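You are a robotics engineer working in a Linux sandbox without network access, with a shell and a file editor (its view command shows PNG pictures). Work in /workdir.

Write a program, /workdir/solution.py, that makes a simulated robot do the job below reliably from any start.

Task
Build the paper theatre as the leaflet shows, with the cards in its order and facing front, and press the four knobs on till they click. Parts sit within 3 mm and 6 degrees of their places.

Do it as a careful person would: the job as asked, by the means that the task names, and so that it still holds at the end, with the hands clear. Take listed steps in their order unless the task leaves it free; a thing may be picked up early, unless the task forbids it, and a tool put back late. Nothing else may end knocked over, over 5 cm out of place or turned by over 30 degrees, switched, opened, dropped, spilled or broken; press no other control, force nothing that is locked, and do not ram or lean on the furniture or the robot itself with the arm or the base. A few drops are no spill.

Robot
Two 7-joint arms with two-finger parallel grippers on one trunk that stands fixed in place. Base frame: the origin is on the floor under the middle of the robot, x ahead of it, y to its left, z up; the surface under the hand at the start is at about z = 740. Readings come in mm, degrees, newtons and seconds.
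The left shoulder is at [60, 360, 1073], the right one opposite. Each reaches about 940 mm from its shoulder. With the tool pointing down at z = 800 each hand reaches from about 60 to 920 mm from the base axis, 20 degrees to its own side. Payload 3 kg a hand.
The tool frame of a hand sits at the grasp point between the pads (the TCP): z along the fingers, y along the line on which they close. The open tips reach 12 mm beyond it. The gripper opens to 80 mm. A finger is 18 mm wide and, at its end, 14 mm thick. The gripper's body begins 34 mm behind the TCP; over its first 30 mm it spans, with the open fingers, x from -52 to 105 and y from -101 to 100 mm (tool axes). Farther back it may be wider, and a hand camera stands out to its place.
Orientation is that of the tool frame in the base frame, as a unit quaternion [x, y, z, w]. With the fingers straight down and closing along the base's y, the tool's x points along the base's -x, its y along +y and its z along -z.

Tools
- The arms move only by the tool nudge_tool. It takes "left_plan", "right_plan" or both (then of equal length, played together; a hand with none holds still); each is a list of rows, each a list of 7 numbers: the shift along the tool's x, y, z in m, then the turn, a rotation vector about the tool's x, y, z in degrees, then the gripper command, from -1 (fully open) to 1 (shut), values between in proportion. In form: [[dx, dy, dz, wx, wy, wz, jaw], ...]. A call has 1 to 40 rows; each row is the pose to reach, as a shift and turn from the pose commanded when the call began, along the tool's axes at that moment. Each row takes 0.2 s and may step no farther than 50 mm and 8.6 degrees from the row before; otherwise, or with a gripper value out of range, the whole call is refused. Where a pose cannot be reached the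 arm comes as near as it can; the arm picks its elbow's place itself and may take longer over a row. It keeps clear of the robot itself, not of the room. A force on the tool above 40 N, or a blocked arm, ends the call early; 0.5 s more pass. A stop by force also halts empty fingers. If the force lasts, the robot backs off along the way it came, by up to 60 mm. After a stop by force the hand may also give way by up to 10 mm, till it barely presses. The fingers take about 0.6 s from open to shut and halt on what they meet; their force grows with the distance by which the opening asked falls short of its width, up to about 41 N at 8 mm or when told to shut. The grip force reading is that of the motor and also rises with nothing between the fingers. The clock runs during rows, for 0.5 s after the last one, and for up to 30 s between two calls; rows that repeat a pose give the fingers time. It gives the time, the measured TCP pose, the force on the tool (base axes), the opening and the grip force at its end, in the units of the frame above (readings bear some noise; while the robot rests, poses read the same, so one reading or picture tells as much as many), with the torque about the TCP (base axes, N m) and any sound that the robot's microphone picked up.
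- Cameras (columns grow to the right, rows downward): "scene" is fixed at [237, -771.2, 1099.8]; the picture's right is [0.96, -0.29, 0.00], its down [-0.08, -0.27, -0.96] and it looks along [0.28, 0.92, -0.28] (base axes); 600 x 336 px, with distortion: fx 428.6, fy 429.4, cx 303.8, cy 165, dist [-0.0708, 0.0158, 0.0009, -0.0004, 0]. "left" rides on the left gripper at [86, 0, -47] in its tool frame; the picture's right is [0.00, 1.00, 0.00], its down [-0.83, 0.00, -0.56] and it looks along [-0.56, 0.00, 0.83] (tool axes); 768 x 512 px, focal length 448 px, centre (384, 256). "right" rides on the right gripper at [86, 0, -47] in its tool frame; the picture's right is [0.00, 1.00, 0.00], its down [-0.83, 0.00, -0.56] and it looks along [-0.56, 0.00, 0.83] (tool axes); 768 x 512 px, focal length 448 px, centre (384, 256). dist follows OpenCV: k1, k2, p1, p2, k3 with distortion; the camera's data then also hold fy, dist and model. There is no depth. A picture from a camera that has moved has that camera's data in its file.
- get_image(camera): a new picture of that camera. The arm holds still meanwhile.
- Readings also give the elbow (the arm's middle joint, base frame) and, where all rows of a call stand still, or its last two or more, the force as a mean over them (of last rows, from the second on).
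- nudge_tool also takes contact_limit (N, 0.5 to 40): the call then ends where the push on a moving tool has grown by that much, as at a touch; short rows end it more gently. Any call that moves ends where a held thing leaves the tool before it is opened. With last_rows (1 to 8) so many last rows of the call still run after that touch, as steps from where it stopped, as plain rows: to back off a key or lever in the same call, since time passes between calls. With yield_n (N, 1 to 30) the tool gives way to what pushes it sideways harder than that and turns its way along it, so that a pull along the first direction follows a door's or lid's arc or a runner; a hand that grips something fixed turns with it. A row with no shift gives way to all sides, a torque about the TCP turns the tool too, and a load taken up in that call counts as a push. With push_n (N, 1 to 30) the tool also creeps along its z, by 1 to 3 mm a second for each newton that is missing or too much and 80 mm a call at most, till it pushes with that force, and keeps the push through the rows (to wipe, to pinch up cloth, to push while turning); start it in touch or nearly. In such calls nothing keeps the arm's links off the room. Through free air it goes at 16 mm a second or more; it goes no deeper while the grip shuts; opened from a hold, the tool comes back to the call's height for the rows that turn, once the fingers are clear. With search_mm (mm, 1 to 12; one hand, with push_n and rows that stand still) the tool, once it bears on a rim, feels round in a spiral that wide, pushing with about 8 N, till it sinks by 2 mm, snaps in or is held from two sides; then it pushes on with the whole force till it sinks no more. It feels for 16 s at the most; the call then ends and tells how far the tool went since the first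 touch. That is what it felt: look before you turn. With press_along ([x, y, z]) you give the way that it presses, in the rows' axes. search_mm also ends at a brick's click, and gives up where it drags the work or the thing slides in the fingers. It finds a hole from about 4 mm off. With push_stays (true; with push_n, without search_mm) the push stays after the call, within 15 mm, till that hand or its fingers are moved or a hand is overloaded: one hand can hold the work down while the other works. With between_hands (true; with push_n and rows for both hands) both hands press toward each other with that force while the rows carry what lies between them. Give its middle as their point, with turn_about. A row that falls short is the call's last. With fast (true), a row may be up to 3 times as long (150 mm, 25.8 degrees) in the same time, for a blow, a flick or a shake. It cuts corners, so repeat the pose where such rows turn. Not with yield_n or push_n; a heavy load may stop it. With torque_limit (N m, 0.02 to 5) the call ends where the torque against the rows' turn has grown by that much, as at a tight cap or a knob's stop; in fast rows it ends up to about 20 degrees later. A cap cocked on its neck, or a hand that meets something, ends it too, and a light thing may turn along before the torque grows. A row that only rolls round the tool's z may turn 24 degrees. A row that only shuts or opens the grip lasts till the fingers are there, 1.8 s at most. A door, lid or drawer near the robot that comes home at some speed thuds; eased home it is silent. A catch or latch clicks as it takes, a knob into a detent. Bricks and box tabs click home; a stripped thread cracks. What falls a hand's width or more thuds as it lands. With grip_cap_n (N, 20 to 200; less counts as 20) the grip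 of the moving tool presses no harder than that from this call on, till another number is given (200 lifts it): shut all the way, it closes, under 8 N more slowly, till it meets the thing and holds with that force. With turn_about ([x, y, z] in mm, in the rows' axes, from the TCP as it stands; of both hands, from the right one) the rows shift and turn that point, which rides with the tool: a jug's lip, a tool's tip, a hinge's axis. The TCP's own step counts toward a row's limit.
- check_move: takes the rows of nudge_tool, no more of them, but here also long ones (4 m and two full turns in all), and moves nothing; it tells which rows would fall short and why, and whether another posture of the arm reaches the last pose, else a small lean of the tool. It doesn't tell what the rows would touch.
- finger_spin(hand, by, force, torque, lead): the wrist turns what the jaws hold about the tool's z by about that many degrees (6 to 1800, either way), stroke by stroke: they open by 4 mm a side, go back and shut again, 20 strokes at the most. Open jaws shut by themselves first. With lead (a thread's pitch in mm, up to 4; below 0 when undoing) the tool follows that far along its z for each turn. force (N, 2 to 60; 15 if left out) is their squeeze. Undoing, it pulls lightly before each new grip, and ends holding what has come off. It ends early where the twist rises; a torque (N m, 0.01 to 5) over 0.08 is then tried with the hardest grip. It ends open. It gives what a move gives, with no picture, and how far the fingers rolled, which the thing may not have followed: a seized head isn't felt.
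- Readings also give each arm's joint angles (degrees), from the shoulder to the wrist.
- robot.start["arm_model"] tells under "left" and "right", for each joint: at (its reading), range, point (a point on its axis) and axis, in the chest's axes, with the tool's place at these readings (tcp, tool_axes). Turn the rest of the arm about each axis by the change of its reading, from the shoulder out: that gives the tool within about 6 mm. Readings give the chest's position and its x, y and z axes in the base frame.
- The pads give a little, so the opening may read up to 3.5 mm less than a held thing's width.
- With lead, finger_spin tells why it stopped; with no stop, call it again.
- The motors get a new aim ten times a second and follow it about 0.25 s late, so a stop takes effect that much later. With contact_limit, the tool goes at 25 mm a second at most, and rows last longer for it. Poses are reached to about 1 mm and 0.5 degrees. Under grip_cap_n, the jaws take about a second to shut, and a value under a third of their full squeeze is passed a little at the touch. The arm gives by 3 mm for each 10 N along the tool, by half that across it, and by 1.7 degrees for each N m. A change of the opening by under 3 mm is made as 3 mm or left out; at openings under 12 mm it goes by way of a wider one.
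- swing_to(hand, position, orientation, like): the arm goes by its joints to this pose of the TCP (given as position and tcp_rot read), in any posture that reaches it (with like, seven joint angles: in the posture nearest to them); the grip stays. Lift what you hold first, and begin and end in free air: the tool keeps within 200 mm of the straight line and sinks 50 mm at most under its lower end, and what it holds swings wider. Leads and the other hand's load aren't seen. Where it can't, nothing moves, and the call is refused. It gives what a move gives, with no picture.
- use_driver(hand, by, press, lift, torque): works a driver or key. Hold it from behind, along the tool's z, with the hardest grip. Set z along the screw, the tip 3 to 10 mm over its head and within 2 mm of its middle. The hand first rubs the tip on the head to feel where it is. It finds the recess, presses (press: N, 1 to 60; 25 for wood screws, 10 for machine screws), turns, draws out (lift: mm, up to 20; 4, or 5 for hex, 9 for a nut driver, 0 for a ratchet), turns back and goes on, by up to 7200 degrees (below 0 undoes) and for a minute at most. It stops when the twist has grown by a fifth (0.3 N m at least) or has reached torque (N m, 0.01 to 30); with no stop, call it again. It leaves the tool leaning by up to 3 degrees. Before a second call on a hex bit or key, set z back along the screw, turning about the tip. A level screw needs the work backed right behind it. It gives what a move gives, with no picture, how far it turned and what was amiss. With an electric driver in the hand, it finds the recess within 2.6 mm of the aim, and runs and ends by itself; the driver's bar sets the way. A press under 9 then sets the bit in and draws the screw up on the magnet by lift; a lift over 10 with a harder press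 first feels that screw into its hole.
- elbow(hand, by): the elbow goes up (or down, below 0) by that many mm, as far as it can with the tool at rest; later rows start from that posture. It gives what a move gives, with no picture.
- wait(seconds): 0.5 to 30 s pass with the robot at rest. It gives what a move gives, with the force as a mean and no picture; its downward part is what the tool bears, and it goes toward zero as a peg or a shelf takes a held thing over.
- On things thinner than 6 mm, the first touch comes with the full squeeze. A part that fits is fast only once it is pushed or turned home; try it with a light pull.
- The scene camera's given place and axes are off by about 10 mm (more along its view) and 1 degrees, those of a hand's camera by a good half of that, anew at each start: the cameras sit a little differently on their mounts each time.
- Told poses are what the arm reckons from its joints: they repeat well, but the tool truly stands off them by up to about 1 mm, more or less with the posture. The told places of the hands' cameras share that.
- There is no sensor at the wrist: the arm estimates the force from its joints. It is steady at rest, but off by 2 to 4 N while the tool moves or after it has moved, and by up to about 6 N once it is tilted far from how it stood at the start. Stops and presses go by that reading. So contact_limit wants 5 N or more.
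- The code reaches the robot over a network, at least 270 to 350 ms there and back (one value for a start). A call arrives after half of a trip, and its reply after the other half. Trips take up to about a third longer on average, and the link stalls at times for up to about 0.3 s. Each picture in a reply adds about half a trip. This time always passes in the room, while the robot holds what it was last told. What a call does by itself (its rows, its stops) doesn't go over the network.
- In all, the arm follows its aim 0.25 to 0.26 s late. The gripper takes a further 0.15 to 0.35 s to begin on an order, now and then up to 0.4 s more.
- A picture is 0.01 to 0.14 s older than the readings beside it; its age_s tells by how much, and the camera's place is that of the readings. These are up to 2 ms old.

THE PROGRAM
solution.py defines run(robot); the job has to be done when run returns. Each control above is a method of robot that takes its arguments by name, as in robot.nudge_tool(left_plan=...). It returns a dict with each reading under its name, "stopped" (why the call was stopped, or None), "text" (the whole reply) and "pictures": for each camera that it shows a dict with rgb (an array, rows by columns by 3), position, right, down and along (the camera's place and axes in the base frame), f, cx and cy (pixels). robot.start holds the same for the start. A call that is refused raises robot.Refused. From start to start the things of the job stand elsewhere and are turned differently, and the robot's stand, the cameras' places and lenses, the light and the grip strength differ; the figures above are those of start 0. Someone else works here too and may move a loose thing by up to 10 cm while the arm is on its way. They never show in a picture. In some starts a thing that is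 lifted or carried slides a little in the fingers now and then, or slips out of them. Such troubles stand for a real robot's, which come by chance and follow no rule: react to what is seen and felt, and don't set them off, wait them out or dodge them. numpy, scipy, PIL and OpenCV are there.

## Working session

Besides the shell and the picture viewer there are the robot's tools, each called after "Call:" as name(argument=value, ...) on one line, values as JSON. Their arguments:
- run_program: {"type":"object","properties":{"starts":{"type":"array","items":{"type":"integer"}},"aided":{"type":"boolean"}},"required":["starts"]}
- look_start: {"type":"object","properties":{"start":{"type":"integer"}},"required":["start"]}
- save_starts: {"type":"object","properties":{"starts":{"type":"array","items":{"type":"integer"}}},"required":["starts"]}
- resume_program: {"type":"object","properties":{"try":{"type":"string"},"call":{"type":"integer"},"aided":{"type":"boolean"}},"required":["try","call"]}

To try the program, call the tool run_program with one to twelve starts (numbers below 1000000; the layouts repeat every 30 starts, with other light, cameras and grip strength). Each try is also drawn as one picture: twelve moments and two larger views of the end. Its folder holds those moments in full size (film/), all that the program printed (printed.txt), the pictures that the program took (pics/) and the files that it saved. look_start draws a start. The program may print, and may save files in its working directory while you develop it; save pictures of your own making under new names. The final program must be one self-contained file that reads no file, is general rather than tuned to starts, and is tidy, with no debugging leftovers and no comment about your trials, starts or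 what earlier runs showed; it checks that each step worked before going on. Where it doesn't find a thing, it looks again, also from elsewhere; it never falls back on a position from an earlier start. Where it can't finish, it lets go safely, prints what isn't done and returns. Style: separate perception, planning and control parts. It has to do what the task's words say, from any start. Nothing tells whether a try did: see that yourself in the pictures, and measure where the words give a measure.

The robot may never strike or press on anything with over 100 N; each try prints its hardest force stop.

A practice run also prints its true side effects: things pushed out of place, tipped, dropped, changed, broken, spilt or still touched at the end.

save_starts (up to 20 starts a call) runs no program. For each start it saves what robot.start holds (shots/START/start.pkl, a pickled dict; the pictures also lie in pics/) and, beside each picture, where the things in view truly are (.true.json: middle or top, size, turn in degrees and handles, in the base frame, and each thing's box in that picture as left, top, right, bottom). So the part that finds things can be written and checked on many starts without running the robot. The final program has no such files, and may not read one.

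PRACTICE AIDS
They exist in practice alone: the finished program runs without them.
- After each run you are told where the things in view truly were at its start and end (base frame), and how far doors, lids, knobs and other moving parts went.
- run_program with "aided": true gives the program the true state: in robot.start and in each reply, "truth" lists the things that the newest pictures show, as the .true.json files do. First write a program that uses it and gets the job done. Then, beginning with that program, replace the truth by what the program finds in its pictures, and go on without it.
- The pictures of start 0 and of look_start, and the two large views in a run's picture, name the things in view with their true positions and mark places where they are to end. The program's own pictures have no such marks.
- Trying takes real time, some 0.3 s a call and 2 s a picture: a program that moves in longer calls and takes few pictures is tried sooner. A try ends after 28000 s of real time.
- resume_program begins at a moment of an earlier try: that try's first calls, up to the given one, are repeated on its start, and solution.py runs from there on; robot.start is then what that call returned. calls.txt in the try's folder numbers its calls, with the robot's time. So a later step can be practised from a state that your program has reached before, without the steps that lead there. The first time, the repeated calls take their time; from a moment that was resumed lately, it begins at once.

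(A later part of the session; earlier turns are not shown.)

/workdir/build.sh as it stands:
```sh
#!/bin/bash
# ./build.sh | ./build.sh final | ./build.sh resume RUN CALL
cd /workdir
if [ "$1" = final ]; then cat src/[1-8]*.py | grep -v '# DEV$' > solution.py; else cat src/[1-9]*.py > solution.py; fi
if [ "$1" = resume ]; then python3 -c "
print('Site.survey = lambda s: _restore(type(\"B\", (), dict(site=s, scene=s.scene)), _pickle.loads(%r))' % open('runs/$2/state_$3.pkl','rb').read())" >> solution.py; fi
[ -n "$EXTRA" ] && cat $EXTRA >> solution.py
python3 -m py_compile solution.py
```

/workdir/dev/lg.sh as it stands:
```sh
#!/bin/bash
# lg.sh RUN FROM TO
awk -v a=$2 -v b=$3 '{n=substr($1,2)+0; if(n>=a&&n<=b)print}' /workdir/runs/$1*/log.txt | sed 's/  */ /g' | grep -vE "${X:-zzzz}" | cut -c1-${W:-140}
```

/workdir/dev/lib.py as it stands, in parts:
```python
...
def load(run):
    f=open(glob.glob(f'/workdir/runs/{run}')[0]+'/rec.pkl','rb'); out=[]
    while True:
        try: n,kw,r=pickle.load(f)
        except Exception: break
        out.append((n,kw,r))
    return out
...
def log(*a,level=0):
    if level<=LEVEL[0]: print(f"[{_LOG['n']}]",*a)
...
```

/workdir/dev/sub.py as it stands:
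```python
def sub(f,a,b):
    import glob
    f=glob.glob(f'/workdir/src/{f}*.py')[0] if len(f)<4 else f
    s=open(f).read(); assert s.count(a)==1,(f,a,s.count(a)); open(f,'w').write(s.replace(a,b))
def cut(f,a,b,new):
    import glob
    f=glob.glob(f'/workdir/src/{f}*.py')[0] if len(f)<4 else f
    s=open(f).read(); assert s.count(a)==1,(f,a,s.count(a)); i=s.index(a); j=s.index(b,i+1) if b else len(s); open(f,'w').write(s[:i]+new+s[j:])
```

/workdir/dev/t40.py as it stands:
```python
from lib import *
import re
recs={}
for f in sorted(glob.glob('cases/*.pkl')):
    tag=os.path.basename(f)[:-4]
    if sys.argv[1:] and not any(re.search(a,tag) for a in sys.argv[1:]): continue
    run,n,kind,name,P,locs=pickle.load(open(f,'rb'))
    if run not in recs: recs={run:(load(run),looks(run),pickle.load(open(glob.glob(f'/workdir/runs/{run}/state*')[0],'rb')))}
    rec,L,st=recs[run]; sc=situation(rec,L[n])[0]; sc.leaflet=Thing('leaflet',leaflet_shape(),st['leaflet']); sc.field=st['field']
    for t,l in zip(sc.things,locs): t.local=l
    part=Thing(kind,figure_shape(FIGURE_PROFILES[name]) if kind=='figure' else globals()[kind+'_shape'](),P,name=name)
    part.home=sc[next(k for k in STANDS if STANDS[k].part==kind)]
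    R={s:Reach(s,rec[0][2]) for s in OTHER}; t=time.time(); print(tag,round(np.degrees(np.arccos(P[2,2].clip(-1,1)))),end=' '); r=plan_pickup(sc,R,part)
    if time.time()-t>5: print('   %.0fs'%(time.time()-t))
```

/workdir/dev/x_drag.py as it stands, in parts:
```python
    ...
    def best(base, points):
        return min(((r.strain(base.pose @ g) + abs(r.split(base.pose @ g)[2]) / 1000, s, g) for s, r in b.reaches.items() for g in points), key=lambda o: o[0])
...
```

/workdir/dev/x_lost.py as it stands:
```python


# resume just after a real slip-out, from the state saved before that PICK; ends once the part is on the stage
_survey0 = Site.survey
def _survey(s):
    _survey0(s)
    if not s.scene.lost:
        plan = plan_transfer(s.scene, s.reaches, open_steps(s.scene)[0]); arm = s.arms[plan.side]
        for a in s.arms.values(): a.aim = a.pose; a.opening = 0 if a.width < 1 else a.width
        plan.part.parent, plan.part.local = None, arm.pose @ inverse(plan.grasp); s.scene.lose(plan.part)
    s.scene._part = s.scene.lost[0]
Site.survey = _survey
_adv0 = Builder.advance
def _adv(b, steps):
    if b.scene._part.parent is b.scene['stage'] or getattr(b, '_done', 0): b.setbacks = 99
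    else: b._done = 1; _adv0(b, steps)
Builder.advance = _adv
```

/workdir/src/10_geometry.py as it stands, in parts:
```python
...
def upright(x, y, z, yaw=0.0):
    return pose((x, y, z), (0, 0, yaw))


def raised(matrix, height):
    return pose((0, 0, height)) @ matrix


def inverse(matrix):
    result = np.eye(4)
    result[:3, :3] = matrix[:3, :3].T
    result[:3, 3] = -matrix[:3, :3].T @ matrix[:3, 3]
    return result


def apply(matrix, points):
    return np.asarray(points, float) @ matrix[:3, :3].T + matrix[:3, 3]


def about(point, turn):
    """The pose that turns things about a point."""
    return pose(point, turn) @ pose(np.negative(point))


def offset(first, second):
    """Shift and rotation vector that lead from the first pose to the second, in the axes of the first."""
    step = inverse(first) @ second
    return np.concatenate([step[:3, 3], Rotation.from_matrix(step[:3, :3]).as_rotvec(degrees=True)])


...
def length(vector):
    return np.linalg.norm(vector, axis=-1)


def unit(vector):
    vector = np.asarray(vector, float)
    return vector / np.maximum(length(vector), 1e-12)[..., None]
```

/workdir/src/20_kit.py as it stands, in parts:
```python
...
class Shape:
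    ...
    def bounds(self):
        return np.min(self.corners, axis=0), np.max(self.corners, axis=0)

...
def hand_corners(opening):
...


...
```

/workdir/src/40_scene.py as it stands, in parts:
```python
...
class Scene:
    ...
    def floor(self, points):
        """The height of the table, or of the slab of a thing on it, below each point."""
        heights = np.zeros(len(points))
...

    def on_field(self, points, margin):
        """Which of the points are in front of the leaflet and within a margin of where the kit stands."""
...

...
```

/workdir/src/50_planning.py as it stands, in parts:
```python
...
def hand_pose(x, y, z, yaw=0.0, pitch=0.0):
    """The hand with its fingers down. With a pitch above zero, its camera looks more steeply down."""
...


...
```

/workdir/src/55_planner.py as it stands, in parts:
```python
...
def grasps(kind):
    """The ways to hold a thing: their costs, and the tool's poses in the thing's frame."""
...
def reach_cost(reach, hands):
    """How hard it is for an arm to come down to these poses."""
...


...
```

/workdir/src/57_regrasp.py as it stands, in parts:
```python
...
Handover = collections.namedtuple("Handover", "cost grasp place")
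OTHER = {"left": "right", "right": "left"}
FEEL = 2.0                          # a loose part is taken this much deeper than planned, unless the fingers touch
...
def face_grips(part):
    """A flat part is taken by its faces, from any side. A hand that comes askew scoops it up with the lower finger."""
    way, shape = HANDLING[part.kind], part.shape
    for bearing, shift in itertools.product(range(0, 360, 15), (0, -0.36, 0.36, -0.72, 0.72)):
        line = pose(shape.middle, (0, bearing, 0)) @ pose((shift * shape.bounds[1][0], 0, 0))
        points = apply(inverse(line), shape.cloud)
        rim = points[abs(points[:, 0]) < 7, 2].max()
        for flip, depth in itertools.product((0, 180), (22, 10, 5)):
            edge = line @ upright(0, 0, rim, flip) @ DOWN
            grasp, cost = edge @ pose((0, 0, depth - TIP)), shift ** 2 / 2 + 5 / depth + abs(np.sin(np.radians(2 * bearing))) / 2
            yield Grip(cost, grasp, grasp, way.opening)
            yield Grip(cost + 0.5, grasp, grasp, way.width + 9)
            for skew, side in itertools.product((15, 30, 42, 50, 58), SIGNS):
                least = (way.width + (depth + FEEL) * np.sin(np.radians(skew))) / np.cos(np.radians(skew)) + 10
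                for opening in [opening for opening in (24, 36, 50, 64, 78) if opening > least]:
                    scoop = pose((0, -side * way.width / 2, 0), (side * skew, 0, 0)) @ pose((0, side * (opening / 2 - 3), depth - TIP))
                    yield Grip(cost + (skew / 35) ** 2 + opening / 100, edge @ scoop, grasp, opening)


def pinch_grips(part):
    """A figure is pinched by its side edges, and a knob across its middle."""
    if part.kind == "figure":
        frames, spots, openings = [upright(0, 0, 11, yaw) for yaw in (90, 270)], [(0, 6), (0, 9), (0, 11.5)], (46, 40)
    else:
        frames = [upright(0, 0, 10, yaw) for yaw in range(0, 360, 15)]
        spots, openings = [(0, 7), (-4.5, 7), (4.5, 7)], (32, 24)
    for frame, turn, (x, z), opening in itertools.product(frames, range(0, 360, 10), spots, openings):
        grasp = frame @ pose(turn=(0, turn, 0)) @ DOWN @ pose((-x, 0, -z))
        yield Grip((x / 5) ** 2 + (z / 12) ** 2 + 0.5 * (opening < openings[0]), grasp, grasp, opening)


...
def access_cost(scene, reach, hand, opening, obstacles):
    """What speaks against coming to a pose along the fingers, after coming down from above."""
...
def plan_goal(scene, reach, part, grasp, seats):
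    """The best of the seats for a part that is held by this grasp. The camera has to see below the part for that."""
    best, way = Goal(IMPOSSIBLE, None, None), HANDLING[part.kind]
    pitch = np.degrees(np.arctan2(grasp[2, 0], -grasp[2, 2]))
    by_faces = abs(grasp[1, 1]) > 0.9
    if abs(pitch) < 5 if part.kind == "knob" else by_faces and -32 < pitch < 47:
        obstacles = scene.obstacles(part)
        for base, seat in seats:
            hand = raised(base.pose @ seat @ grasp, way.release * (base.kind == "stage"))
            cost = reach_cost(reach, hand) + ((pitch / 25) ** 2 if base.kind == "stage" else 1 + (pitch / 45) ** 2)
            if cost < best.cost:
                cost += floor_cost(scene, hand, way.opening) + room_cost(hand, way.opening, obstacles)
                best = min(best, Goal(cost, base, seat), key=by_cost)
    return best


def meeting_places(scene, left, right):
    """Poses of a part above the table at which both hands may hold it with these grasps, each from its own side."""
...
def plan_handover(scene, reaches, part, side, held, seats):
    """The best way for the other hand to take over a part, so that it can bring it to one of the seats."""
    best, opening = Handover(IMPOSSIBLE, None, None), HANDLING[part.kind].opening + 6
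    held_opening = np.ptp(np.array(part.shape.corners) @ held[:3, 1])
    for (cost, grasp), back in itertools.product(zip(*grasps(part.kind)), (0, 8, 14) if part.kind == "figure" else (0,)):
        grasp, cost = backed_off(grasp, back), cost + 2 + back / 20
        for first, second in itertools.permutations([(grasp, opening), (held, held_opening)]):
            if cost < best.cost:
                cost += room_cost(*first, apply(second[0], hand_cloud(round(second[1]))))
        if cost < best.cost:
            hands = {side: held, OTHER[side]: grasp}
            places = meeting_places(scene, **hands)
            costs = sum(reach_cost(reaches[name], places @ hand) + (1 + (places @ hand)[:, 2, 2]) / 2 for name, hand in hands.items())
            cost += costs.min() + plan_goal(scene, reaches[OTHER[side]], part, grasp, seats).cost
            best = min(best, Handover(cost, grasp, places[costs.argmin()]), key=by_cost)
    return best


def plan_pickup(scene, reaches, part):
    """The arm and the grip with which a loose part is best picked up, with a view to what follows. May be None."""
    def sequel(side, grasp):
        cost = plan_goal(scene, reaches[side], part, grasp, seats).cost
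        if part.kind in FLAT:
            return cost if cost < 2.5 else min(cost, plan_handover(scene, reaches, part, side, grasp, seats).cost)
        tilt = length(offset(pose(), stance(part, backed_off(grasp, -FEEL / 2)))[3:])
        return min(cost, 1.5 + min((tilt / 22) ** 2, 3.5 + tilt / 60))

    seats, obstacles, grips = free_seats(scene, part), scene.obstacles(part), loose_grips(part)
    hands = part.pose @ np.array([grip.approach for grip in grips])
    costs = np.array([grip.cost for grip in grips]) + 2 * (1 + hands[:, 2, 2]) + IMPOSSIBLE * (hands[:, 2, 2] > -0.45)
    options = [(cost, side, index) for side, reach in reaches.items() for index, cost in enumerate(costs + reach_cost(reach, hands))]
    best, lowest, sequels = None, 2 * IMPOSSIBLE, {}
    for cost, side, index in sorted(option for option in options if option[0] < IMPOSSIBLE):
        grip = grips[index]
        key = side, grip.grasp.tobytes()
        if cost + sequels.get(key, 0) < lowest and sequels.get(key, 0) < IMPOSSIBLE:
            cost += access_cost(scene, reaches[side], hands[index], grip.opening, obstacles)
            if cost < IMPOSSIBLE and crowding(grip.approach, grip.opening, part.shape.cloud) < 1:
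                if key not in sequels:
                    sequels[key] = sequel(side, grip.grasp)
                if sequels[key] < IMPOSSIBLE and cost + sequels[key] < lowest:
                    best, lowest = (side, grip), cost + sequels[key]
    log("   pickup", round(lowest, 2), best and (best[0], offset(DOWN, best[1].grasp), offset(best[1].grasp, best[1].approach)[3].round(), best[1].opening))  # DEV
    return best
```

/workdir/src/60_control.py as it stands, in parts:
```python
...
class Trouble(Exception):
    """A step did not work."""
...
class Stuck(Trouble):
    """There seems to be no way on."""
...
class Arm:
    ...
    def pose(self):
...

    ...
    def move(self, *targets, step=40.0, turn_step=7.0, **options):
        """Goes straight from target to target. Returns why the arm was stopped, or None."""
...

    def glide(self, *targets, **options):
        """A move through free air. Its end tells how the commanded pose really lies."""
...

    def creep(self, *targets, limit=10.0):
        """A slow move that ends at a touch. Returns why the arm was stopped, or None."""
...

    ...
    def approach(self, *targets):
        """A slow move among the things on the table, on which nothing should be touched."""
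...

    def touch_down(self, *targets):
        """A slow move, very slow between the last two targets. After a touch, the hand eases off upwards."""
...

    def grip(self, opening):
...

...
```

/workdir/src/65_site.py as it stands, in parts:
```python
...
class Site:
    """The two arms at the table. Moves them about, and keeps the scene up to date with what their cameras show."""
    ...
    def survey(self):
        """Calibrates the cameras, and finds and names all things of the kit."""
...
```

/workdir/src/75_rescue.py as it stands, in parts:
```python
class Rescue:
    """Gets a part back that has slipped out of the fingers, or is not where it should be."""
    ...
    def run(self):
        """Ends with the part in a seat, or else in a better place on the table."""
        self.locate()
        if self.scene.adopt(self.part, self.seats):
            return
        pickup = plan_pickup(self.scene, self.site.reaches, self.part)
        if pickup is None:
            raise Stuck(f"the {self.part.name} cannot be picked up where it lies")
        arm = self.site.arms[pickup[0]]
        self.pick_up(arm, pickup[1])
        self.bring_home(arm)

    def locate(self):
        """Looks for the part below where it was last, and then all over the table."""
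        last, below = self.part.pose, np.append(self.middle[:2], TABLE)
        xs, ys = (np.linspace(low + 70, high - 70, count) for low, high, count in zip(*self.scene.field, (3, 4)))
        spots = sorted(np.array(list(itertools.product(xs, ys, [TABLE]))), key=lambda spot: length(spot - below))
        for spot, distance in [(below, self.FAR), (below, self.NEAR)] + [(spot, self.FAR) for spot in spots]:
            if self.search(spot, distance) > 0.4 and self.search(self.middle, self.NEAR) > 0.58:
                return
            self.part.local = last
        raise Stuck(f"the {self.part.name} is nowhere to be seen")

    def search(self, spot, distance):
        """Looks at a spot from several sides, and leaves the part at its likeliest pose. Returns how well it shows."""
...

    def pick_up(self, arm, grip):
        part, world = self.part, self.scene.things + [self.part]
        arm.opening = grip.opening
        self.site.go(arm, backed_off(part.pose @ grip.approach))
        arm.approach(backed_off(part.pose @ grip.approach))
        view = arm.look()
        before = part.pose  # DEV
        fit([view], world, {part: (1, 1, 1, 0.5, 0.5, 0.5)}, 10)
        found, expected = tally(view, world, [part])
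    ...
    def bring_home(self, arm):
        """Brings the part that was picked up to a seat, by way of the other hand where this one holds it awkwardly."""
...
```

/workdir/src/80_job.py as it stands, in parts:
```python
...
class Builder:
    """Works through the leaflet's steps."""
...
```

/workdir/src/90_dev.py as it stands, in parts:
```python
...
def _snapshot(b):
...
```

```bash
cd /workdir; X="follow|then" dev/lg.sh 024 0 200; cat dev/show.py; ls runs/024_start141/pics | tr '\n' ' '
```

```text
[8] LOCATED wall [ 606.49 -357.33 761.34] up [-0. 1. -0.] top towards [-0.13 -0.99] [36.3 0.88]
[16] LOCATED wall [ 606.64 -357.11 761.29] up [ 0. 1. -0.] top towards [-0.13 -0.99] [47. 0.87]
[16] pickup 8.74 ('right', array([ 58.08, -2.5 , -117.72, 0. , -30. , 0. ]), np.float64(58.0), 50)
[19] near [54.37 76.11] [-0.89 0.25 -0.17 -0.34 -0.1 -0.27]
[20] short -2.0 [0.3 0. 2.3]
[27] closed 0.0 [-1.3 -2.1 13.2]
[28] up 0.0 [0. 0. 0.3] False
[29] up 0.0 [-0.2 0.3 1.3] False
[30] up 0.0 [ 0.2 -0.4 0.4] False
[31] up 0.0 [-0.6 1.3 0.6] False
[32] up 0.0 [0.4 0.9 0.9] False
[33] up 0.0 [-0.1 0.5 0.5] False
[33] TROUBLE the wall did not stay in the fingers
[43] LOCATED wall [ 624.18 -344.55 761.62] up [-0. 1. 0.] top towards [-0.21 -0.98] [42.55 0.91]
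[51] LOCATED wall [ 624.35 -344.26 761.25] up [-0. 1. -0.] top towards [-0.21 -0.98] [45.25 0.88]
[51] pickup 20.0 None
[51] TROUBLE the wall cannot be picked up where it lies
[59] LOCATED wall [ 624.28 -344.47 761.13] up [-0. 1. 0.] top towards [-0.21 -0.98] [39.85 0.9 ]
[67] LOCATED wall [ 624.37 -344.41 761.27] up [-0. 1. 0.] top towards [-0.21 -0.98] [45.9 0.88]
[67] pickup 20.0 None
[67] TROUBLE the wall cannot be picked up where it lies
from lib import *
# show.py run cols scale n n n
rec=load(sys.argv[1]); ims=[]
for n in map(int,sys.argv[4:]):
    while rec[n][0]!='get_image': n-=1
    im=cv2.rotate(decode(rec[n][2]['pictures'][rec[n][1]['camera']])['rgb'][:,:,::-1],cv2.ROTATE_180).copy(); cv2.putText(im,str(n),(5,25),0,0.8,(0,0,255),2); ims.append(im)
montage(ims,int(sys.argv[2]),sc=float(sys.argv[3]))
157_right.json 157_right.png 160_right.json 160_right.png 162_right.json 162_right.png 164_right.json 164_right.png 167_right.json 167_right.png 169_right.json 169_right.png 171_right.json 171_right.png 173_right.json 173_right.png 177_right.json 177_right.png 197_right.json 197_right.png 199_right.json 199_right.png 201_right.json 201_right.png 203_right.json 203_right.png 206_right.json 206_right.png 208_right.json 208_right.png 210_right.json 210_right.png 212_right.json 212_right.png 215_right.json 215_right.png 217_right.json 217_right.png 219_right.json 219_right.png 221_right.json 221_right.png 223_right.json 223_right.png 226_right.json 226_right.png 228_right.json 228_right.png 230_right.json 230_right.png 
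```

```bash
cd /workdir/dev; python3 show.py '024*' 2 0.8 19 47; python3 -c "
from lib import *
r=load('024*')
for i in range(20,29): d=r[i][2]; print(i,d['right_position'],d['right_width'],d['right_grip_force'],d['right_contact_force'],d['right_ft_torque'],d.get('heard'))"
```

```text
20 [553.4, -390.9, 772.3] 49.6 0.0 [0.3, 0.0, 2.3] [-0.12, 0.06, 0.09] None
21 [553.4, -391.0, 772.4] 43.7 0.3 [0.3, 0.4, 2.1] [-0.17, 0.08, 0.09] None
22 [553.4, -390.9, 772.5] 37.7 0.1 [0.2, 0.3, 1.9] [-0.14, 0.06, 0.06] None
23 [553.5, -390.8, 772.0] 31.4 0.0 [-0.2, 0.4, 1.5] [-0.14, 0.07, 0.05] None
24 [553.4, -390.9, 771.9] 25.5 0.2 [-0.5, 0.0, 1.2] [-0.15, 0.06, 0.03] None
25 [553.1, -391.0, 773.2] 19.6 0.5 [-0.5, -0.7, 4.0] [-0.03, 0.1, 0.04] None
26 [553.3, -391.8, 774.4] 14.1 1.4 [-0.9, -0.8, 6.2] [-0.03, -0.08, -0.01] None
27 [554.1, -392.4, 777.2] 0.0 31.4 [-1.3, -2.1, 13.2] [0.02, -0.01, -0.06] None
28 [553.5, -390.9, 787.1] 0.0 32.0 [0.0, 0.0, 0.3] [-0.07, -0.09, -0.09] None
```

View /tmp/m.png

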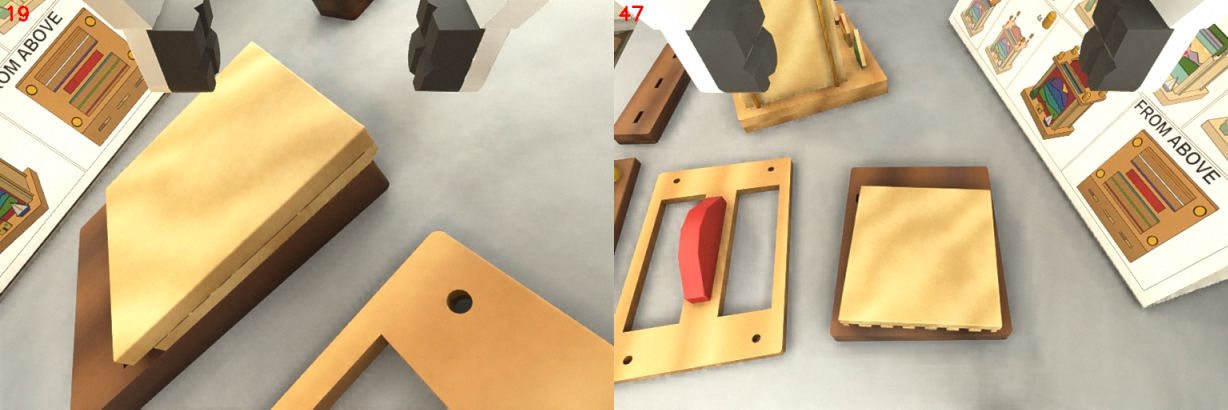

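```bash
cd /workdir; EXTRA=dev/x_lost.py ./build.sh resume 016_start126 65
```

```text
(no output)
```

Call:
resume_program(try="016_start126", call=73)

```text
start 126: the program ran to its end; ended at 623 s after 188 calls; force stops 0; side effects: none; picture: runs/025_start126/film.png
truly, at the start (base frame, mm): theatre stage middle [737.0, 36.0, 809.0], turned -72.0 degrees; side wall middle [822.0, -172.0, 801.0], turned -59.0 degrees; side wall middle [859.0, -232.0, 801.0], turned 121.0 degrees; sky card middle [868.0, 295.0, 795.0], turned -81.0 degrees; cloud card middle [664.0, 261.0, 795.0], turned -81.0 degrees; mountain card middle [787.0, 281.0, 795.0], turned -81.0 degrees; hill card middle [623.0, 254.0, 795.0], turned -81.0 degrees; lake card middle [747.0, 275.0, 795.0], turned -81.0 degrees; meadow card middle [827.0, 288.0, 795.0], turned -81.0 degrees; curtain card middle [706.0, 268.0, 795.0], turned -81.0 degrees; theatre roof middle [648.0, -195.0, 760.0], turned -91.0 degrees; tree figure middle [550.0, 46.0, 771.0], turned -84.0 degrees; house figure middle [538.0, 156.0, 767.0], turned -84.0 degrees; boat figure middle [544.0, 101.0, 769.0], turned -84.0 degrees; roof knob middle [537.0, -116.0, 759.0], turned -85.0 degrees; roof knob middle [541.0, -161.0, 759.0], turned -85.0 degrees
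truly, at the end (base frame, mm): theatre stage middle [731.0, 38.0, 809.0], turned -70.0 degrees; side wall middle [822.0, -172.0, 801.0], turned -59.0 degrees; side wall middle [859.0, -232.0, 801.0], turned 121.0 degrees; sky card middle [868.0, 295.0, 795.0], turned -81.0 degrees; cloud card middle [664.0, 261.0, 795.0], turned -81.0 degrees; mountain card middle [787.0, 281.0, 795.0], turned -81.0 degrees; hill card middle [623.0, 254.0, 795.0], turned -81.0 degrees; lake card middle [747.0, 275.0, 795.0], turned -81.0 degrees; meadow card middle [827.0, 288.0, 795.0], turned -81.0 degrees; curtain card middle [706.0, 268.0, 795.0], turned -81.0 degrees; theatre roof middle [648.0, -195.0, 760.0], turned -91.0 degrees; tree figure middle [655.0, 66.0, 775.0], turned -70.0 degrees; house figure middle [673.0, 17.0, 771.0], turned -70.0 degrees; boat figure middle [691.0, -32.0, 773.0], turned -70.0 degrees; roof knob middle [537.0, -116.0, 759.0], turned -85.0 degrees; roof knob middle [541.0, -161.0, 759.0], turned -85.0 degrees
Setback: the tree did not stay in the fingers.
Not done: wall, wall, sky, cloud, mountain, hill, lake, meadow, curtain, roof, knob, knob, knob, knob
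real 378 cpu 67
```

```bash
cd /workdir; X="follow|then" dev/lg.sh 025 0 200
```

```text
[8] LOCATED tree [631.83 63.35 754.25] up [ 0.01 -0.86 0.51] top towards [0.81 0.29] [35.8 0.81]
[16] LOCATED tree [631.94 63.34 754.25] up [ 0.01 -0.86 0.51] top towards [0.81 0.29] [38.9 0.84]
[16] pickup 5.87 ('left', array([ -2.85, 0. , -56.48, 0. , 15. , 0. ]), np.float64(-58.0), 50)
[19] near [48.47 49.94] [-0.28 0.38 0.24 0.03 0.14 0.07]
[20] short -2.0 [-0.9 0.7 4.1]
[28] closed 0.0 [-0.4 0.2 3.9]
[29] up 0.0 [ 0.8 0.7 -1.3] False
[30] up 0.0 [ 0.4 0.7 -0.9] False
[31] up 0.0 [-0.3 0.1 -0.9] False
[31] TROUBLE the tree did not stay in the fingers
[41] LOCATED tree [603.87 46.93 741.94] up [-0.01 -1. -0.01] top towards [0.92 0.4 ] [38. 0.84]
[49] LOCATED tree [603.98 47.02 742.18] up [ 0. -1. -0.01] top towards [0.92 0.4 ] [45.38 0.9 ]
[49] pickup 6.0 ('right', array([ 0. , -11.5 , -11. , -69.28, -69.28, -69.28]), np.float64(0.0), 46)
[53] near [51.01 53.13] [ 0.29 -0.17 0.37 -0.25 0.03 -0.46]
[54] short -2.0 [ 0. -0.2 0.7]
[61] closed 28.1 [-1. 0.6 2.9]
[62] up 28.1 [ 0.7 -0.1 -2.4] False
[63] up 28.1 [-0.2 0.6 -1. ] False
[64] up 28.1 [ 0.7 -0.9 -1.4] False
[68] GAUGED 0.82 [ 0.66 -0.02 1.02 0. -2.06 0.21]
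[68] GOAL 10.0 None [ 0. -10.5 -11.7 -67.76 -67.76 -70.24]
[72] SET DOWN [600.86 -35.04 741.83] [-0. -0.89 0.45] [-0.36 2.02 0.31 0.13 0.03 0.11] [ 0.4 1.2 -1.3]
[82] LOCATED tree [626.15 -36.13 742.02] up [ 0.02 -1. -0.01] top towards [1. 0.] [39.13 0.82]
[90] LOCATED tree [626.26 -35.72 742.1 ] up [ 0.01 -1. -0.01] top towards [ 1. -0.01] [45.41 0.87]
[90] pickup 6.01 ('right', array([ 0. , -11.5 , -11. , -69.28, -69.28, -69.28]), np.float64(0.0), 46)
[93] near [52.78 53.37] [-0.19 -0.11 0.13 -0.24 -0.05 -0.28]
[94] short -2.0 [-1.8 -0.6 -0.1]
[101] closed 28.3 [-1.5 -0.3 1.2]
[102] up 28.3 [ 0.8 0.7 -1.9] False
[103] up 28.3 [ 1.8 -0.6 -1.8] False
[104] up 28.3 [ 1. -0.2 -1.7] False
[108] GAUGED 0.78 [ 0.83 -0.04 -0.09 -0.11 -2.72 0.1 ]
[108] GOAL 10.0 None [ 0. -9.37 -11.83 -67.27 -67.27 -70.55]
[112] SET DOWN [600.86 -35.04 741.83] [-0. -0.89 0.45] [-0.56 0.55 -0.89 -0.04 0.22 -0.06] [-0.6 -0.1 -0.9]
[122] LOCATED tree [625.7 -35.06 741.8 ] up [ 0.02 -1. -0.01] top towards [1. 0.] [38.79 0.81]
[130] LOCATED tree [625.67 -34.73 741.65] up [ 0.01 -1. -0.01] top towards [ 1. -0.] [44.39 0.85]
[130] pickup 6.01 ('right', array([ 0. , -11.5 , -11. , -69.28, -69.28, -69.28]), np.float64(0.0), 46)
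[133] near [51.5 53.37] [-0.12 -0.04 -0.04 -0.29 -0.01 -0.29]
[134] short -2.0 [ 0. 1.1 -0.1]
[141] closed 28.1 [ 0. 1.1 -0.2]
[142] up 28.1 [-0.1 0.5 -1.8] False
[143] up 28.1 [-0.5 0. -1.9] False
[144] up 28.1 [ 0.4 0. -1.4] False
[147] LAG [-0.57 -2.44 -1.59 0.37 0.06 0.27]
[149] GAUGED 0.8 [ 0.34 -0.02 0.54 -0.04 -0.75 0.39]
[154] HANDED 3.9 [ 0.9 -1.1 -0.2] [ 1.6 0.7 -0.6]
[161] GAUGED 0.87 [-0.22 -0.09 -0.14 0.17 1.04 0.31]
[161] GOAL 1.0 figure stand [ 0.22 0. -39.86 0. -1.04 0. ]
[164] in hand [13.96 0.83] [-0.04 -0.15 -0.01 0.08 1.13 0.01] | alt [13.98 0.83] [0.18 0.08 0.17]
[164] at [ 0.27 0.92 152.42 -0.13 0.31 0.01]
[167] in hand [14.52 0.87] [ 0.02 -0.16 0.19 -0.12 1.09 0. ] | alt [14.39 0.86] [-0.04 0.6 0.11]
[167] at [-0.41 -0.36 16.51 0.08 0.3 0. ]
[168] lowered [-0.03 0.67 0.4 -0.18 -0.11 0.05] [ 0.7 1.2 -1.7] False {}
[171] VERIFY tree 0.91 [-0.06 -0.21 -0.01 -0.29 -0. -0.5 ]
[171] PICK tree left 1.32 [ 0. 0. -26. 0. 16. 0.]
[175] focus 0.92 [-0.07 -0.53 -0.02 -0.65 -0.01 -1.52]
[177] gripped 3.9 38.2 [ 0.9 0.3 -0.5] [ 0.72 0.32 -0.12 -0.13 0.33 -0.21]
[180] in hand [10.85 0.87] [-0.01 -0.1 -0.09 0.02 0.07 0. ] | alt [12.08 0.89] [ 0.34 -0.5 0.24]
[180] at [ 0.47 -0.33 148.5 0.19 0.06 -0.14]
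[183] in hand [10.52 0.85] [ 0.06 -0.08 -0.04 0. 0.05 0. ] | alt [11.47 0.86] [ 0.3 -0.38 0.28]
[183] at [-0.11 -0.3 17.44 0.21 0.03 -0.2 ]
[184] lowered [0.1 0.05 0.26 0.28 0.03 0.38] [ 0.9 0.9 -0.7] False {}
[187] VERIFY tree 0.8 [ 0.04 -0.15 0.01 -0.29 -0. 0.12]
```

```bash
cd /workdir/dev
cat > /tmp/e.py <<'EOF'
from sub import *
sub('57','''    for (cost, grasp), back in itertools.product(zip(*grasps(part.kind)), (0, 8, 14) if part.kind == "figure" else (0,)):
''','''    backs = np.linspace(0, part.shape.bounds[1][2] - 24, 5) if part.kind == "figure" else (0,)
    for (cost, grasp), back in itertools.product(zip(*grasps(part.kind)), backs):
''')
sub('57','''offset(best[1].grasp, best[1].approach)[3].round(), best[1].opening))''','''round(offset(best[1].grasp, best[1].approach)[3]), best[1].opening))''')
EOF
grep -q "backs =" ../src/57_regrasp.py || PYTHONPATH=. python3 /tmp/e.py; (python3 t40.py '^(0|12|2)[a-z]' > /tmp/a.txt &  python3 t40.py '^(3|4|9)[a-z]' > /tmp/b.txt; wait); cat /tmp/a.txt /tmp/b.txt | sed 's/array(.*\]),//; s/\[0\] *pickup//' | tr '\n' ';'
```

```text
0cloud 90  4.77 ('left',  -15, 24);   13s;0house 0  0.24 ('right',  0, 22);0knob 0  1.34 ('right',  0, 32);0lake 18  1.61 ('left',  0, 18);0wall 95  3.8 ('right',  -15, 36);   28s;12boat 0  1.04 ('right',  0, 22);12cloud 4  1.25 ('left',  0, 18);12hill 90  5.05 ('left',  -42, 78);   135s;12house 0  0.27 ('left',  0, 22);12knob 0  1.34 ('right',  0, 32);12wall 39  2.09 ('right',  -15, 36);2house 90  6.12 ('left',  0, 46);   6s;2knob 132  20.0 None;2meadow 1  1.67 ('left',  0, 18);2mountain 28  2.4 ('left',  -30, 36);2tree 90  6.44 ('right',  0, 40);   6s;2wall 86  5.85 ('right',  -58, 50);   29s;3boat 95  20.0 None;   7s;3curtain 15  1.58 ('left',  0, 18);3knob 0  1.34 ('left',  0, 32);3lake 4  1.52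 ('left',  0, 18);3tree 108  20.0 None;   5s;3wall 3  1.27 ('right',  0, 32);4curtain 4  1.23 ('left',  0, 18);4house 0  0.23 ('left',  0, 22);4knob 0  1.35 ('left',  0, 32);4lake 28  1.9 ('right',  15, 24);4tree 62  4.45 ('left',  50, 36);   5s;4wall 23  2.32 ('right',  15, 36);9boat 90  20.0 None;   8s;9curtain 4  1.24 ('left',  0, 18);9hill 76  2.9 ('left',  15, 24);   13s;9knob 0  1.74 ('right',  0, 32);9tree 114  5.16 ('left',  0, 22);   28s;9wall 81  7.05 ('right',  -58, 50);
```

```bash
cd /workdir/dev; python3 -c "
from lib import *
for s in (21,0,6,16,24):
    T={}
    for c in ['scene','left','right']:
        for t in json.load(open(f'/workdir/shots/{s}/pics/000_{c}.true.json'))['things']: T[t['name']]=t
    print(s,[(n,t['centre'],t.get('size')) for n,t in T.items() if not any(k in n for k in ('card','wall','figure','knob','theatre'))])
"; ls ../runs/024*/state*; cat x_exp.py | head -50
```

```text
21 []
0 []
6 []
16 []
24 []
../runs/024_start141/state_0.pkl
../runs/024_start141/state_35.pkl
../runs/024_start141/state_51.pkl


def _tr(arm, key):
    T = arm.robot.get_image(camera=arm.side)['truth']
    return [(t['centre'], t['yaw'], t.get('tilt')) for t in T if key in t['name']]
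def _build(b):
    S, sc = b.site, b.scene
    S.survey()
    for a in S.arms.values(): a.aim, a.opening = a.pose, a.width
    arm = S.arms['right']; L = S.arms['left']
    def chk(arm, *targets):
        rows = [offset(arm.aim, t) for t in targets]
        return arm.robot.check_move(**{arm.side + '_plan': [[*(r[:3] / 1000).tolist(), *r[3:].tolist(), -1.0] for r in rows]})
    r = chk(arm, hand_pose(600, -200, 900)); print({k: v for k, v in r.items() if k != 'truth'})
    r = chk(arm, hand_pose(600, -200, 900), hand_pose(1300, -200, 900)); print({k: v for k, v in r.items() if k != 'truth'})
    for x, y in ((400, -100), (600, -300), (600, 50)):
        out = []
        for d in range(0, 360, 45):
            for yaw in (0, 90, 180):
                h = pose((x, y, 770), 45 * upright(0, 0, 0, d)[:3, 0]) @ upright(0, 0, 0, yaw) @ DOWN
                t = chk(arm, *arm.reach.path(arm.aim, raised(h, 150), 200, 40), h)['text']
                if ('short' in t) != (arm.reach.strain(h) > 1): out.append((d, yaw, round(float(arm.reach.strain(h)), 2), t[:110]))
        print(x, y, len(out), out[:5])
    P = pose((480, 0, 1000), (45, 0, 0)) @ pose((0, 0, -20))
    gl = pose((0, 10, 11), (-90, 0, 0)) @ upright(0, 0, 0, -90) @ DOWN; gr = pose((0, 0, 33)) @ DOWN
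    L.opening, arm.opening = 30, 24
    for a, g in ((arm, gr), (L, gl)): a.travel(P @ g @ pose((0, 0, -90)), 920)
    for a, g in ((L, gl), (arm, gr)): print(a.creep(P @ g), offset(P @ g, a.pose), a.reply[a.side + '_joint angles']); a.look()
Builder.build = _build
Builder.free_hands = lambda b: None
Site_park = Site.park
Site.park = lambda s, but=None: Site_park(s, but) if but else None
```

```bash
cd /workdir/dev; cat > x_exp.py <<'EOF'


def _tr(arm, p):
    T = [t for t in arm.robot.get_image(camera='scene')['truth'] if 'wall' in t['name']]
    t = min(T, key=lambda t: length(t['centre'] - p)); return t['centre'], t['yaw'], t.get('tilt'), arm.force, arm.width
def _build(b):
    S, sc = b.site, b.scene
    S.survey()
    for a in S.arms.values(): a.aim, a.opening = a.pose, a.width
    arm = S.arms['right']; part = sc.lost[0]; R = Rescue(b.handler, part); m = R.middle
    arm.opening = 0; h = hand_pose(*m[:2], 767.6 + TIP, -12)
    S.go(arm, h); arm.touch_down(raised(h, 4), raised(h, -4)); log('touch', offset(h, arm.aim), _tr(arm, m))
    stop = arm.move(pose(45 * part.pose[:3, 2] * (1, 1, 0)) @ arm.aim, step=3, push_n=7); log('drag', stop, offset(h, arm.pose), _tr(arm, m))
    arm.aim = arm.pose; arm.glide(raised(arm.aim, 60), step=10); log('up', _tr(arm, m))
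    R.search(m, 280); _snapshot(b)
    P = part.pose; edge = apply(P, (0, -9, 112)); out = unit(P[:3, 2] * (1, 1, 0)); side = np.cross(out, (0, 0, 1))
    yaw = np.degrees(np.arctan2(out[1], out[0])) + 90
    def hand(edge, skew, opening, depth):
        return pose(edge, -(90 - skew) * side) @ upright(0, 0, 0, yaw) @ DOWN @ pose((0, opening / 2, depth - TIP))
    arm.opening = 78; h = hand(edge, 50, 78, 5)
    log('low', apply(h, hand_corners(78))[..., 2].min(axis=1), h[:3, 2])
    S.go(arm, pose(15 * out) @ h); arm.approach(pose(15 * out) @ raised(h, 12)); arm.touch_down(pose(15 * out) @ raised(h, 8), pose(15 * out) @ h)
    log('down', offset(pose(15 * out) @ h, arm.aim)); arm.creep(pose(-2 * out) @ h); log('in', _tr(arm, m))
    pivot = edge - 102 * out
    for a in (2, 4, 7, 10, 14, 18):
        e = apply(about(pivot, a * side), edge) - (2 + a / 4) * out
        arm.creep(hand(e, 50 - a, 78, 5)); log(a, _tr(arm, m))
    for o in (60, 42, 24):
        arm.opening = o; arm.move(hand(e, 30, o, 5), step=3); log(o, _tr(arm, m))
    arm.grip(0); log('shut', _tr(arm, m)); arm.creep(raised(arm.aim, 60), limit=15); log('up', _tr(arm, m))
Builder.build = _build
Builder.free_hands = lambda b: None
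Site_park = Site.park
Site.park = lambda s, but=None: Site_park(s, but) if but else None
EOF
python3 -c "
from lib import *
st=pickle.load(open('../runs/024_start141/state_51.pkl','rb')); P=st['lost'][0][3]
edge = apply(P, (0, -9, 112)); out = unit(P[:3, 2] * (1, 1, 0)); side = np.cross(out, (0, 0, 1)); yaw = np.degrees(np.arctan2(out[1], out[0])) + 90
def hand(edge, skew, opening, depth): return pose(edge, -(90 - skew) * side) @ upright(0, 0, 0, yaw) @ DOWN @ pose((0, opening / 2, depth - TIP))
pivot = edge - 102 * out
for a,o,s in ((0,78,50),(7,78,43),(18,78,32),(18,24,30)):
    e=apply(about(pivot, a * side), edge); h=hand(e,s,o,5); print(e,h[:3,2],h[:3,3],apply(h, hand_corners(o))[..., 2].min(axis=1).round())
"; cd ..; EXTRA=dev/x_exp.py ./build.sh resume 024_start141 51; sed -n '175,178p' runs/024_start141/calls.txt; wc -l runs/024_start141/calls.txt
```

```text
[ 612.52 -399.    754.62] [ 0.14  0.63 -0.77] [ 617.88 -374.2   785.05] [746. 805. 805. 826. 808. 829. 741. 752. 754. 801. 819. 828.]
[ 612.68 -398.26  767.05] [ 0.15  0.71 -0.68] [ 617.22 -377.26  800.35] [749. 815. 815. 835. 815. 832. 753. 761. 762. 821. 837. 846.]
[ 613.58 -394.12  786.14] [ 0.18  0.83 -0.53] [ 616.69 -379.72  822.92] [754. 829. 830. 848. 823. 835. 771. 776. 775. 850. 864. 872.]
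[ 613.58 -394.12  786.14] [ 0.18  0.85 -0.5 ] [ 613.56 -394.18  800.03] [729. 805. 805. 823. 797. 808. 771. 775. 774. 804. 819. 827.]
175 362.2 s get_image
176 365.9 s nudge_tool
177 366.3 s get_image
178 377.5 s nudge_tool
194 runs/024_start141/calls.txt
```

```bash
cd /workdir; sed -i 's/arm.move(hand(e, 30, o, 5), step=3)/arm.move(arm.aim)/' dev/x_exp.py; EXTRA=dev/x_exp.py ./build.sh resume 024_start141 51
```

```text
(no output)
```

Call:
resume_program(try="024_start141", call=177, aided=true)

```text
start 141: the program ran to its end; ended at 450 s after 43 calls; force stops 0; side effects: none; picture: runs/026_start141/film.png
truly, at the start (base frame, mm): theatre stage middle [523.0, -60.0, 809.0], turned 104.0 degrees; side wall middle [622.0, -301.0, 801.0], turned -98.0 degrees; side wall middle [613.0, -370.0, 801.0], turned 82.0 degrees; sky card middle [607.0, 178.0, 795.0], turned -83.0 degrees; cloud card middle [402.0, 151.0, 795.0], turned -83.0 degrees; mountain card middle [525.0, 167.0, 795.0], turned -83.0 degrees; hill card middle [360.0, 146.0, 795.0], turned -83.0 degrees; lake card middle [485.0, 162.0, 795.0], turned -83.0 degrees; meadow card middle [565.0, 172.0, 795.0], turned -83.0 degrees; curtain card middle [444.0, 156.0, 795.0], turned -83.0 degrees; theatre roof middle [458.0, -305.0, 760.0], turned -90.0 degrees; tree figure middle [364.0, -138.0, 771.0], turned -98.0 degrees; house figure middle [380.0, -29.0, 767.0], turned -98.0 degrees; boat figure middle [372.0, -84.0, 769.0], turned -98.0 degrees; roof knob middle [357.0, -214.0, 759.0], turned -88.0 degrees; roof knob middle [359.0, -259.0, 759.0], turned -88.0 degrees
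truly, at the end (base frame, mm): theatre stage middle [523.0, -59.0, 809.0], turned 104.0 degrees; side wall middle [618.0, -370.0, 761.0], turned 80.0 degrees; side wall middle [525.0, -129.0, 804.0], turned 104.0 degrees; sky card middle [607.0, 178.0, 795.0], turned -83.0 degrees; mountain card middle [525.0, 167.0, 795.0], turned -83.0 degrees; meadow card middle [565.0, 172.0, 795.0], turned -83.0 degrees; theatre roof middle [458.0, -305.0, 760.0], turned -90.0 degrees; tree figure middle [596.0, -94.0, 775.0], turned -76.0 degrees; roof knob middle [357.0, -214.0, 759.0], turned -88.0 degrees; roof knob middle [359.0, -259.0, 759.0], turned -88.0 degrees; roof knob middle [361.0, -304.0, 759.0], turned -88.0 degrees; roof knob middle [363.0, -349.0, 759.0], turned -88.0 degrees; wall holder middle [625.0, -329.0, 747.0], turned -99.0 degrees; colour chart middle [655.0, -585.0, 765.0], turned -90.0 degrees; chart holder middle [655.0, -585.0, 747.0], turned -90.0 degrees; blue brush pen middle [425.0, -483.0, 759.0], turned -91.0 degrees
Not done: wall, sky, cloud, mountain, hill, lake, meadow, curtain, roof, knob, knob, knob, knob
real 74 cpu 7
```

```bash
cd /workdir; W=220 X="follow|then" dev/lg.sh 026 0 200
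```

```text
[4] touch [ 0. 0. -1.12 0. 0. 0. ] ([624.0, -343.0, 761.0], 150.0, 90, array([-0.7, 0.4, 1.2]), 0.0)
[6] drag None [ -0.7 -43.87 -0.6 -0.11 0.01 -0.18] ([617.0, -378.0, 761.0], 77.0, 90, array([0.1, 3.6, 7.3]), 0.0)
[8] up ([616.0, -380.0, 761.0], 80.0, 90, array([ 0.6, 0.1, -1.2]), 0.0)
[16] LOCATED wall [ 616.58 -380.97 761.33] up [-0. 1. 0.] top towards [-0.2 -0.98] [45.83 0.82]
[16] low [745.7 805.06 804.94 826.04 808.54 829.19 741.64 751.89 754.29 801.1 818.74 828.21] [ 0.13 0.63 -0.77]
[19] down [ 0. 0. 0. -0. -0. -0.]
[21] in ([617.0, -379.0, 761.0], 80.0, 90, array([ 0. , -1.3, 1.3]), 79.9)
[23] 2 ([617.0, -377.0, 762.0], -101.0, 89, array([ 0.1, -0.1, 0.3]), 79.9)
[25] 4 ([618.0, -373.0, 761.0], 80.0, 90, array([ 0.1, -0.7, 0.5]), 79.9)
[27] 7 ([625.0, -329.0, 747.0], -99.0, 0, array([ 0.6, -1.2, 0.9]), 79.9)
[29] 10 ([625.0, -329.0, 747.0], -99.0, 0, array([0.5, 0.1, 1.4]), 79.9)
[31] 14 ([625.0, -329.0, 747.0], -99.0, 0, array([0.1, 0. , 1.5]), 79.9)
[33] 18 ([625.0, -329.0, 747.0], -99.0, 0, array([-0.1, 0.9, 2.2]), 79.9)
[35] 60 ([625.0, -329.0, 747.0], -99.0, 0, array([-0.1, 0.8, 2.2]), 59.9)
[37] 42 ([625.0, -329.0, 747.0], -99.0, 0, array([-0.1, 0.9, 2.1]), 41.8)
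[39] 24 ([625.0, -329.0, 747.0], -99.0, 0, array([-0.2, 0.9, 2.1]), 24.1)
[41] shut ([625.0, -329.0, 747.0], -99.0, 0, array([-0.1, 0.8, 2.1]), 0.0)
[43] up ([625.0, -329.0, 747.0], -99.0, 0, array([0.7, 0.7, 1.5]), 0.0)
```

```bash
cd /workdir/dev
cat > /tmp/e.py <<'EOF'
from sub import *
sub('57','''itertools.product((15, 30, 42, 50, 58), SIGNS):''','''itertools.product((15, 30, 40, 48) if depth > 5 else (15,), SIGNS):''')
sub('57','''itertools.product((0, 180), (22, 10, 5))''','''itertools.product((0, 180), (22, 11, 5))''')
sub('57','''OTHER = {''','''Shove = collections.namedtuple("Shove", "cost side hand pull")
OTHER = {''')
sub('57','''        frames, spots, openings = [upright(0, 0, 11, yaw) for yaw in (90, 270)], [(0, 6), (0, 9), (0, 11.5)], (46, 40)
''','''        frames = [upright(0, 0, z, yaw) for z in (11, 17) for yaw in (90, 270)]
        spots, openings = [(0, 6), (0, 9), (0, 11.5)], (46, 40)
''')
sub('57','''    return best


def meeting_places''','''    return best


def meeting_places''')
import glob
f=glob.glob('/workdir/src/57*')[0]; s=open(f).read().rstrip('\n')
open(f,'w').write(s+'''


def plan_shove(scene, reaches, part):
    """How shut fingers can come down on a loose part, and draw it towards the open."""
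    def narrowness(pull):
        blocked = max(np.mean(scene.floor(points + share * pull) > points[:, 2] + 2) for share in (0.3, 0.6, 1))
        gaps = surroundings.query((points + pull)[:, :2])[0]
        return 100 * (blocked + np.mean(~scene.on_field(points + pull, -10))) - np.sqrt(gaps.clip(0, 50)).mean()

    obstacles, points = scene.obstacles(part), apply(part.pose, part.shape.cloud)
    surroundings, middle = KDTree(obstacles[:, :2]), apply(part.pose, part.shape.middle)
    pull = min((distance * upright(0, 0, 0, bearing)[:3, 0] for distance in (20, 38) for bearing in range(0, 360, 20)), key=narrowness)
    best = Shove(IMPOSSIBLE, None, None, pull)
    for x, y, yaw in itertools.product((0, -9, 9), (0, -9, 9), range(0, 360, 30)):
        hand = hand_pose(*middle + (x, y, 0), yaw)
        below = np.all(abs(apply(inverse(hand), points)[:, :2]) < (9, 14), axis=1)
        hand[2, 3] = TIP + points[below | ~below.any(), 2].max()
        for side, reach in reaches.items():
            cost = np.hypot(x, y) / 9 + reach_cost(reach, np.array([hand, pose(pull) @ hand])).max()
            if cost < best.cost:
                cost += max(access_cost(scene, reach, pose(share * pull) @ hand, 0, obstacles) for share in (0, 0.5, 1))
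                best = min(best, Shove(cost, side, hand, pull), key=by_cost)
    log("   shove", round(best.cost, 2), best.side, pull)  # DEV
    return best


''')
cut('75','''        if pickup is None:''','''    def locate(''','''        if pickup is None:
            self.shove(plan_shove(self.scene, self.site.reaches, self.part))
        else:
            side, grip = pickup
            self.pick_up(self.site.arms[side], grip)
            self.bring_home(self.site.arms[side])

''')
sub('75','''    def pick_up(self''','''    def shove(self, plan):
        if plan.side is None:
            raise Stuck(f"no hand can get at the {self.part.name} where it lies")
        arm = self.site.arms[plan.side]
        arm.opening = 0
        self.site.go(arm, plan.hand)
        arm.touch_down(raised(plan.hand, 4), raised(plan.hand, -6))
        if offset(arm.aim, plan.hand)[2] < 4:
            arm.move(pose(plan.pull) @ arm.aim, step=3, push_n=6)
            arm.aim = arm.pose
        raise Trouble(f"the {self.part.name} could not be picked up where it lay")

    def pick_up(self''')
EOF
grep -q plan_shove ../src/57_regrasp.py || PYTHONPATH=. python3 /tmp/e.py; sed -i 's/r=plan_pickup(sc,R,part)$/r=plan_pickup(sc,R,part) or plan_shove(sc,R,part)/' t40.py
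python3 -m cProfile -s cumtime t40.py 12hill | head -24 | cut -c1-130
```

```text
12hill 90 [0]    pickup 4.98 ('left', array([-59.85,   0.  , -91.16,   0.  ,  15.  ,   0.  ]), -40, 78)
   97s
         56370512 function calls (52696625 primitive calls) in 97.895 seconds

   Ordered by: cumulative time

   ncalls  tottime  percall  cumtime  percall filename:lineno(function)
    525/1    0.004    0.000   97.929   97.929 {built-in method builtins.exec}
        1    0.005    0.005   97.929   97.929 t40.py:1(<module>)
        1    0.036    0.036   97.251   97.251 57_regrasp.py:128(plan_pickup)
      389    0.003    0.000   92.412    0.238 57_regrasp.py:130(sequel)
      377    0.268    0.001   92.380    0.245 57_regrasp.py:109(plan_handover)
     9885    2.179    0.000   73.026    0.007 57_regrasp.py:100(meeting_places)
   355860    4.871    0.000   61.837    0.000 40_scene.py:306(headroom)
  6064232   19.868    0.000   48.013    0.000 10_geometry.py:47(apply)
  7221049   28.587    0.000   28.587    0.000 {built-in method numpy.asarray}
    10274    0.326    0.000   12.879    0.001 57_regrasp.py:84(plan_goal)
    41228    1.801    0.000   10.785    0.000 55_planner.py:49(crowding)
    40366    0.045    0.000   10.728    0.000 55_planner.py:60(room_cost)
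  6306449   10.420    0.000   10.420    0.000 {method 'reduce' of 'numpy.ufunc' objects}
  5693885    1.748    0.000    8.431    0.000 {method 'max' of 'numpy.ndarray' objects}
   893722    1.806    0.000    7.440    0.000 10_geometry.py:24(pose)
   219347    0.191    0.000    7.224    0.000 10_geometry.py:79(length)
   219347    2.834    0.000    7.009    0.000 _linalg.py:2623(norm)
```

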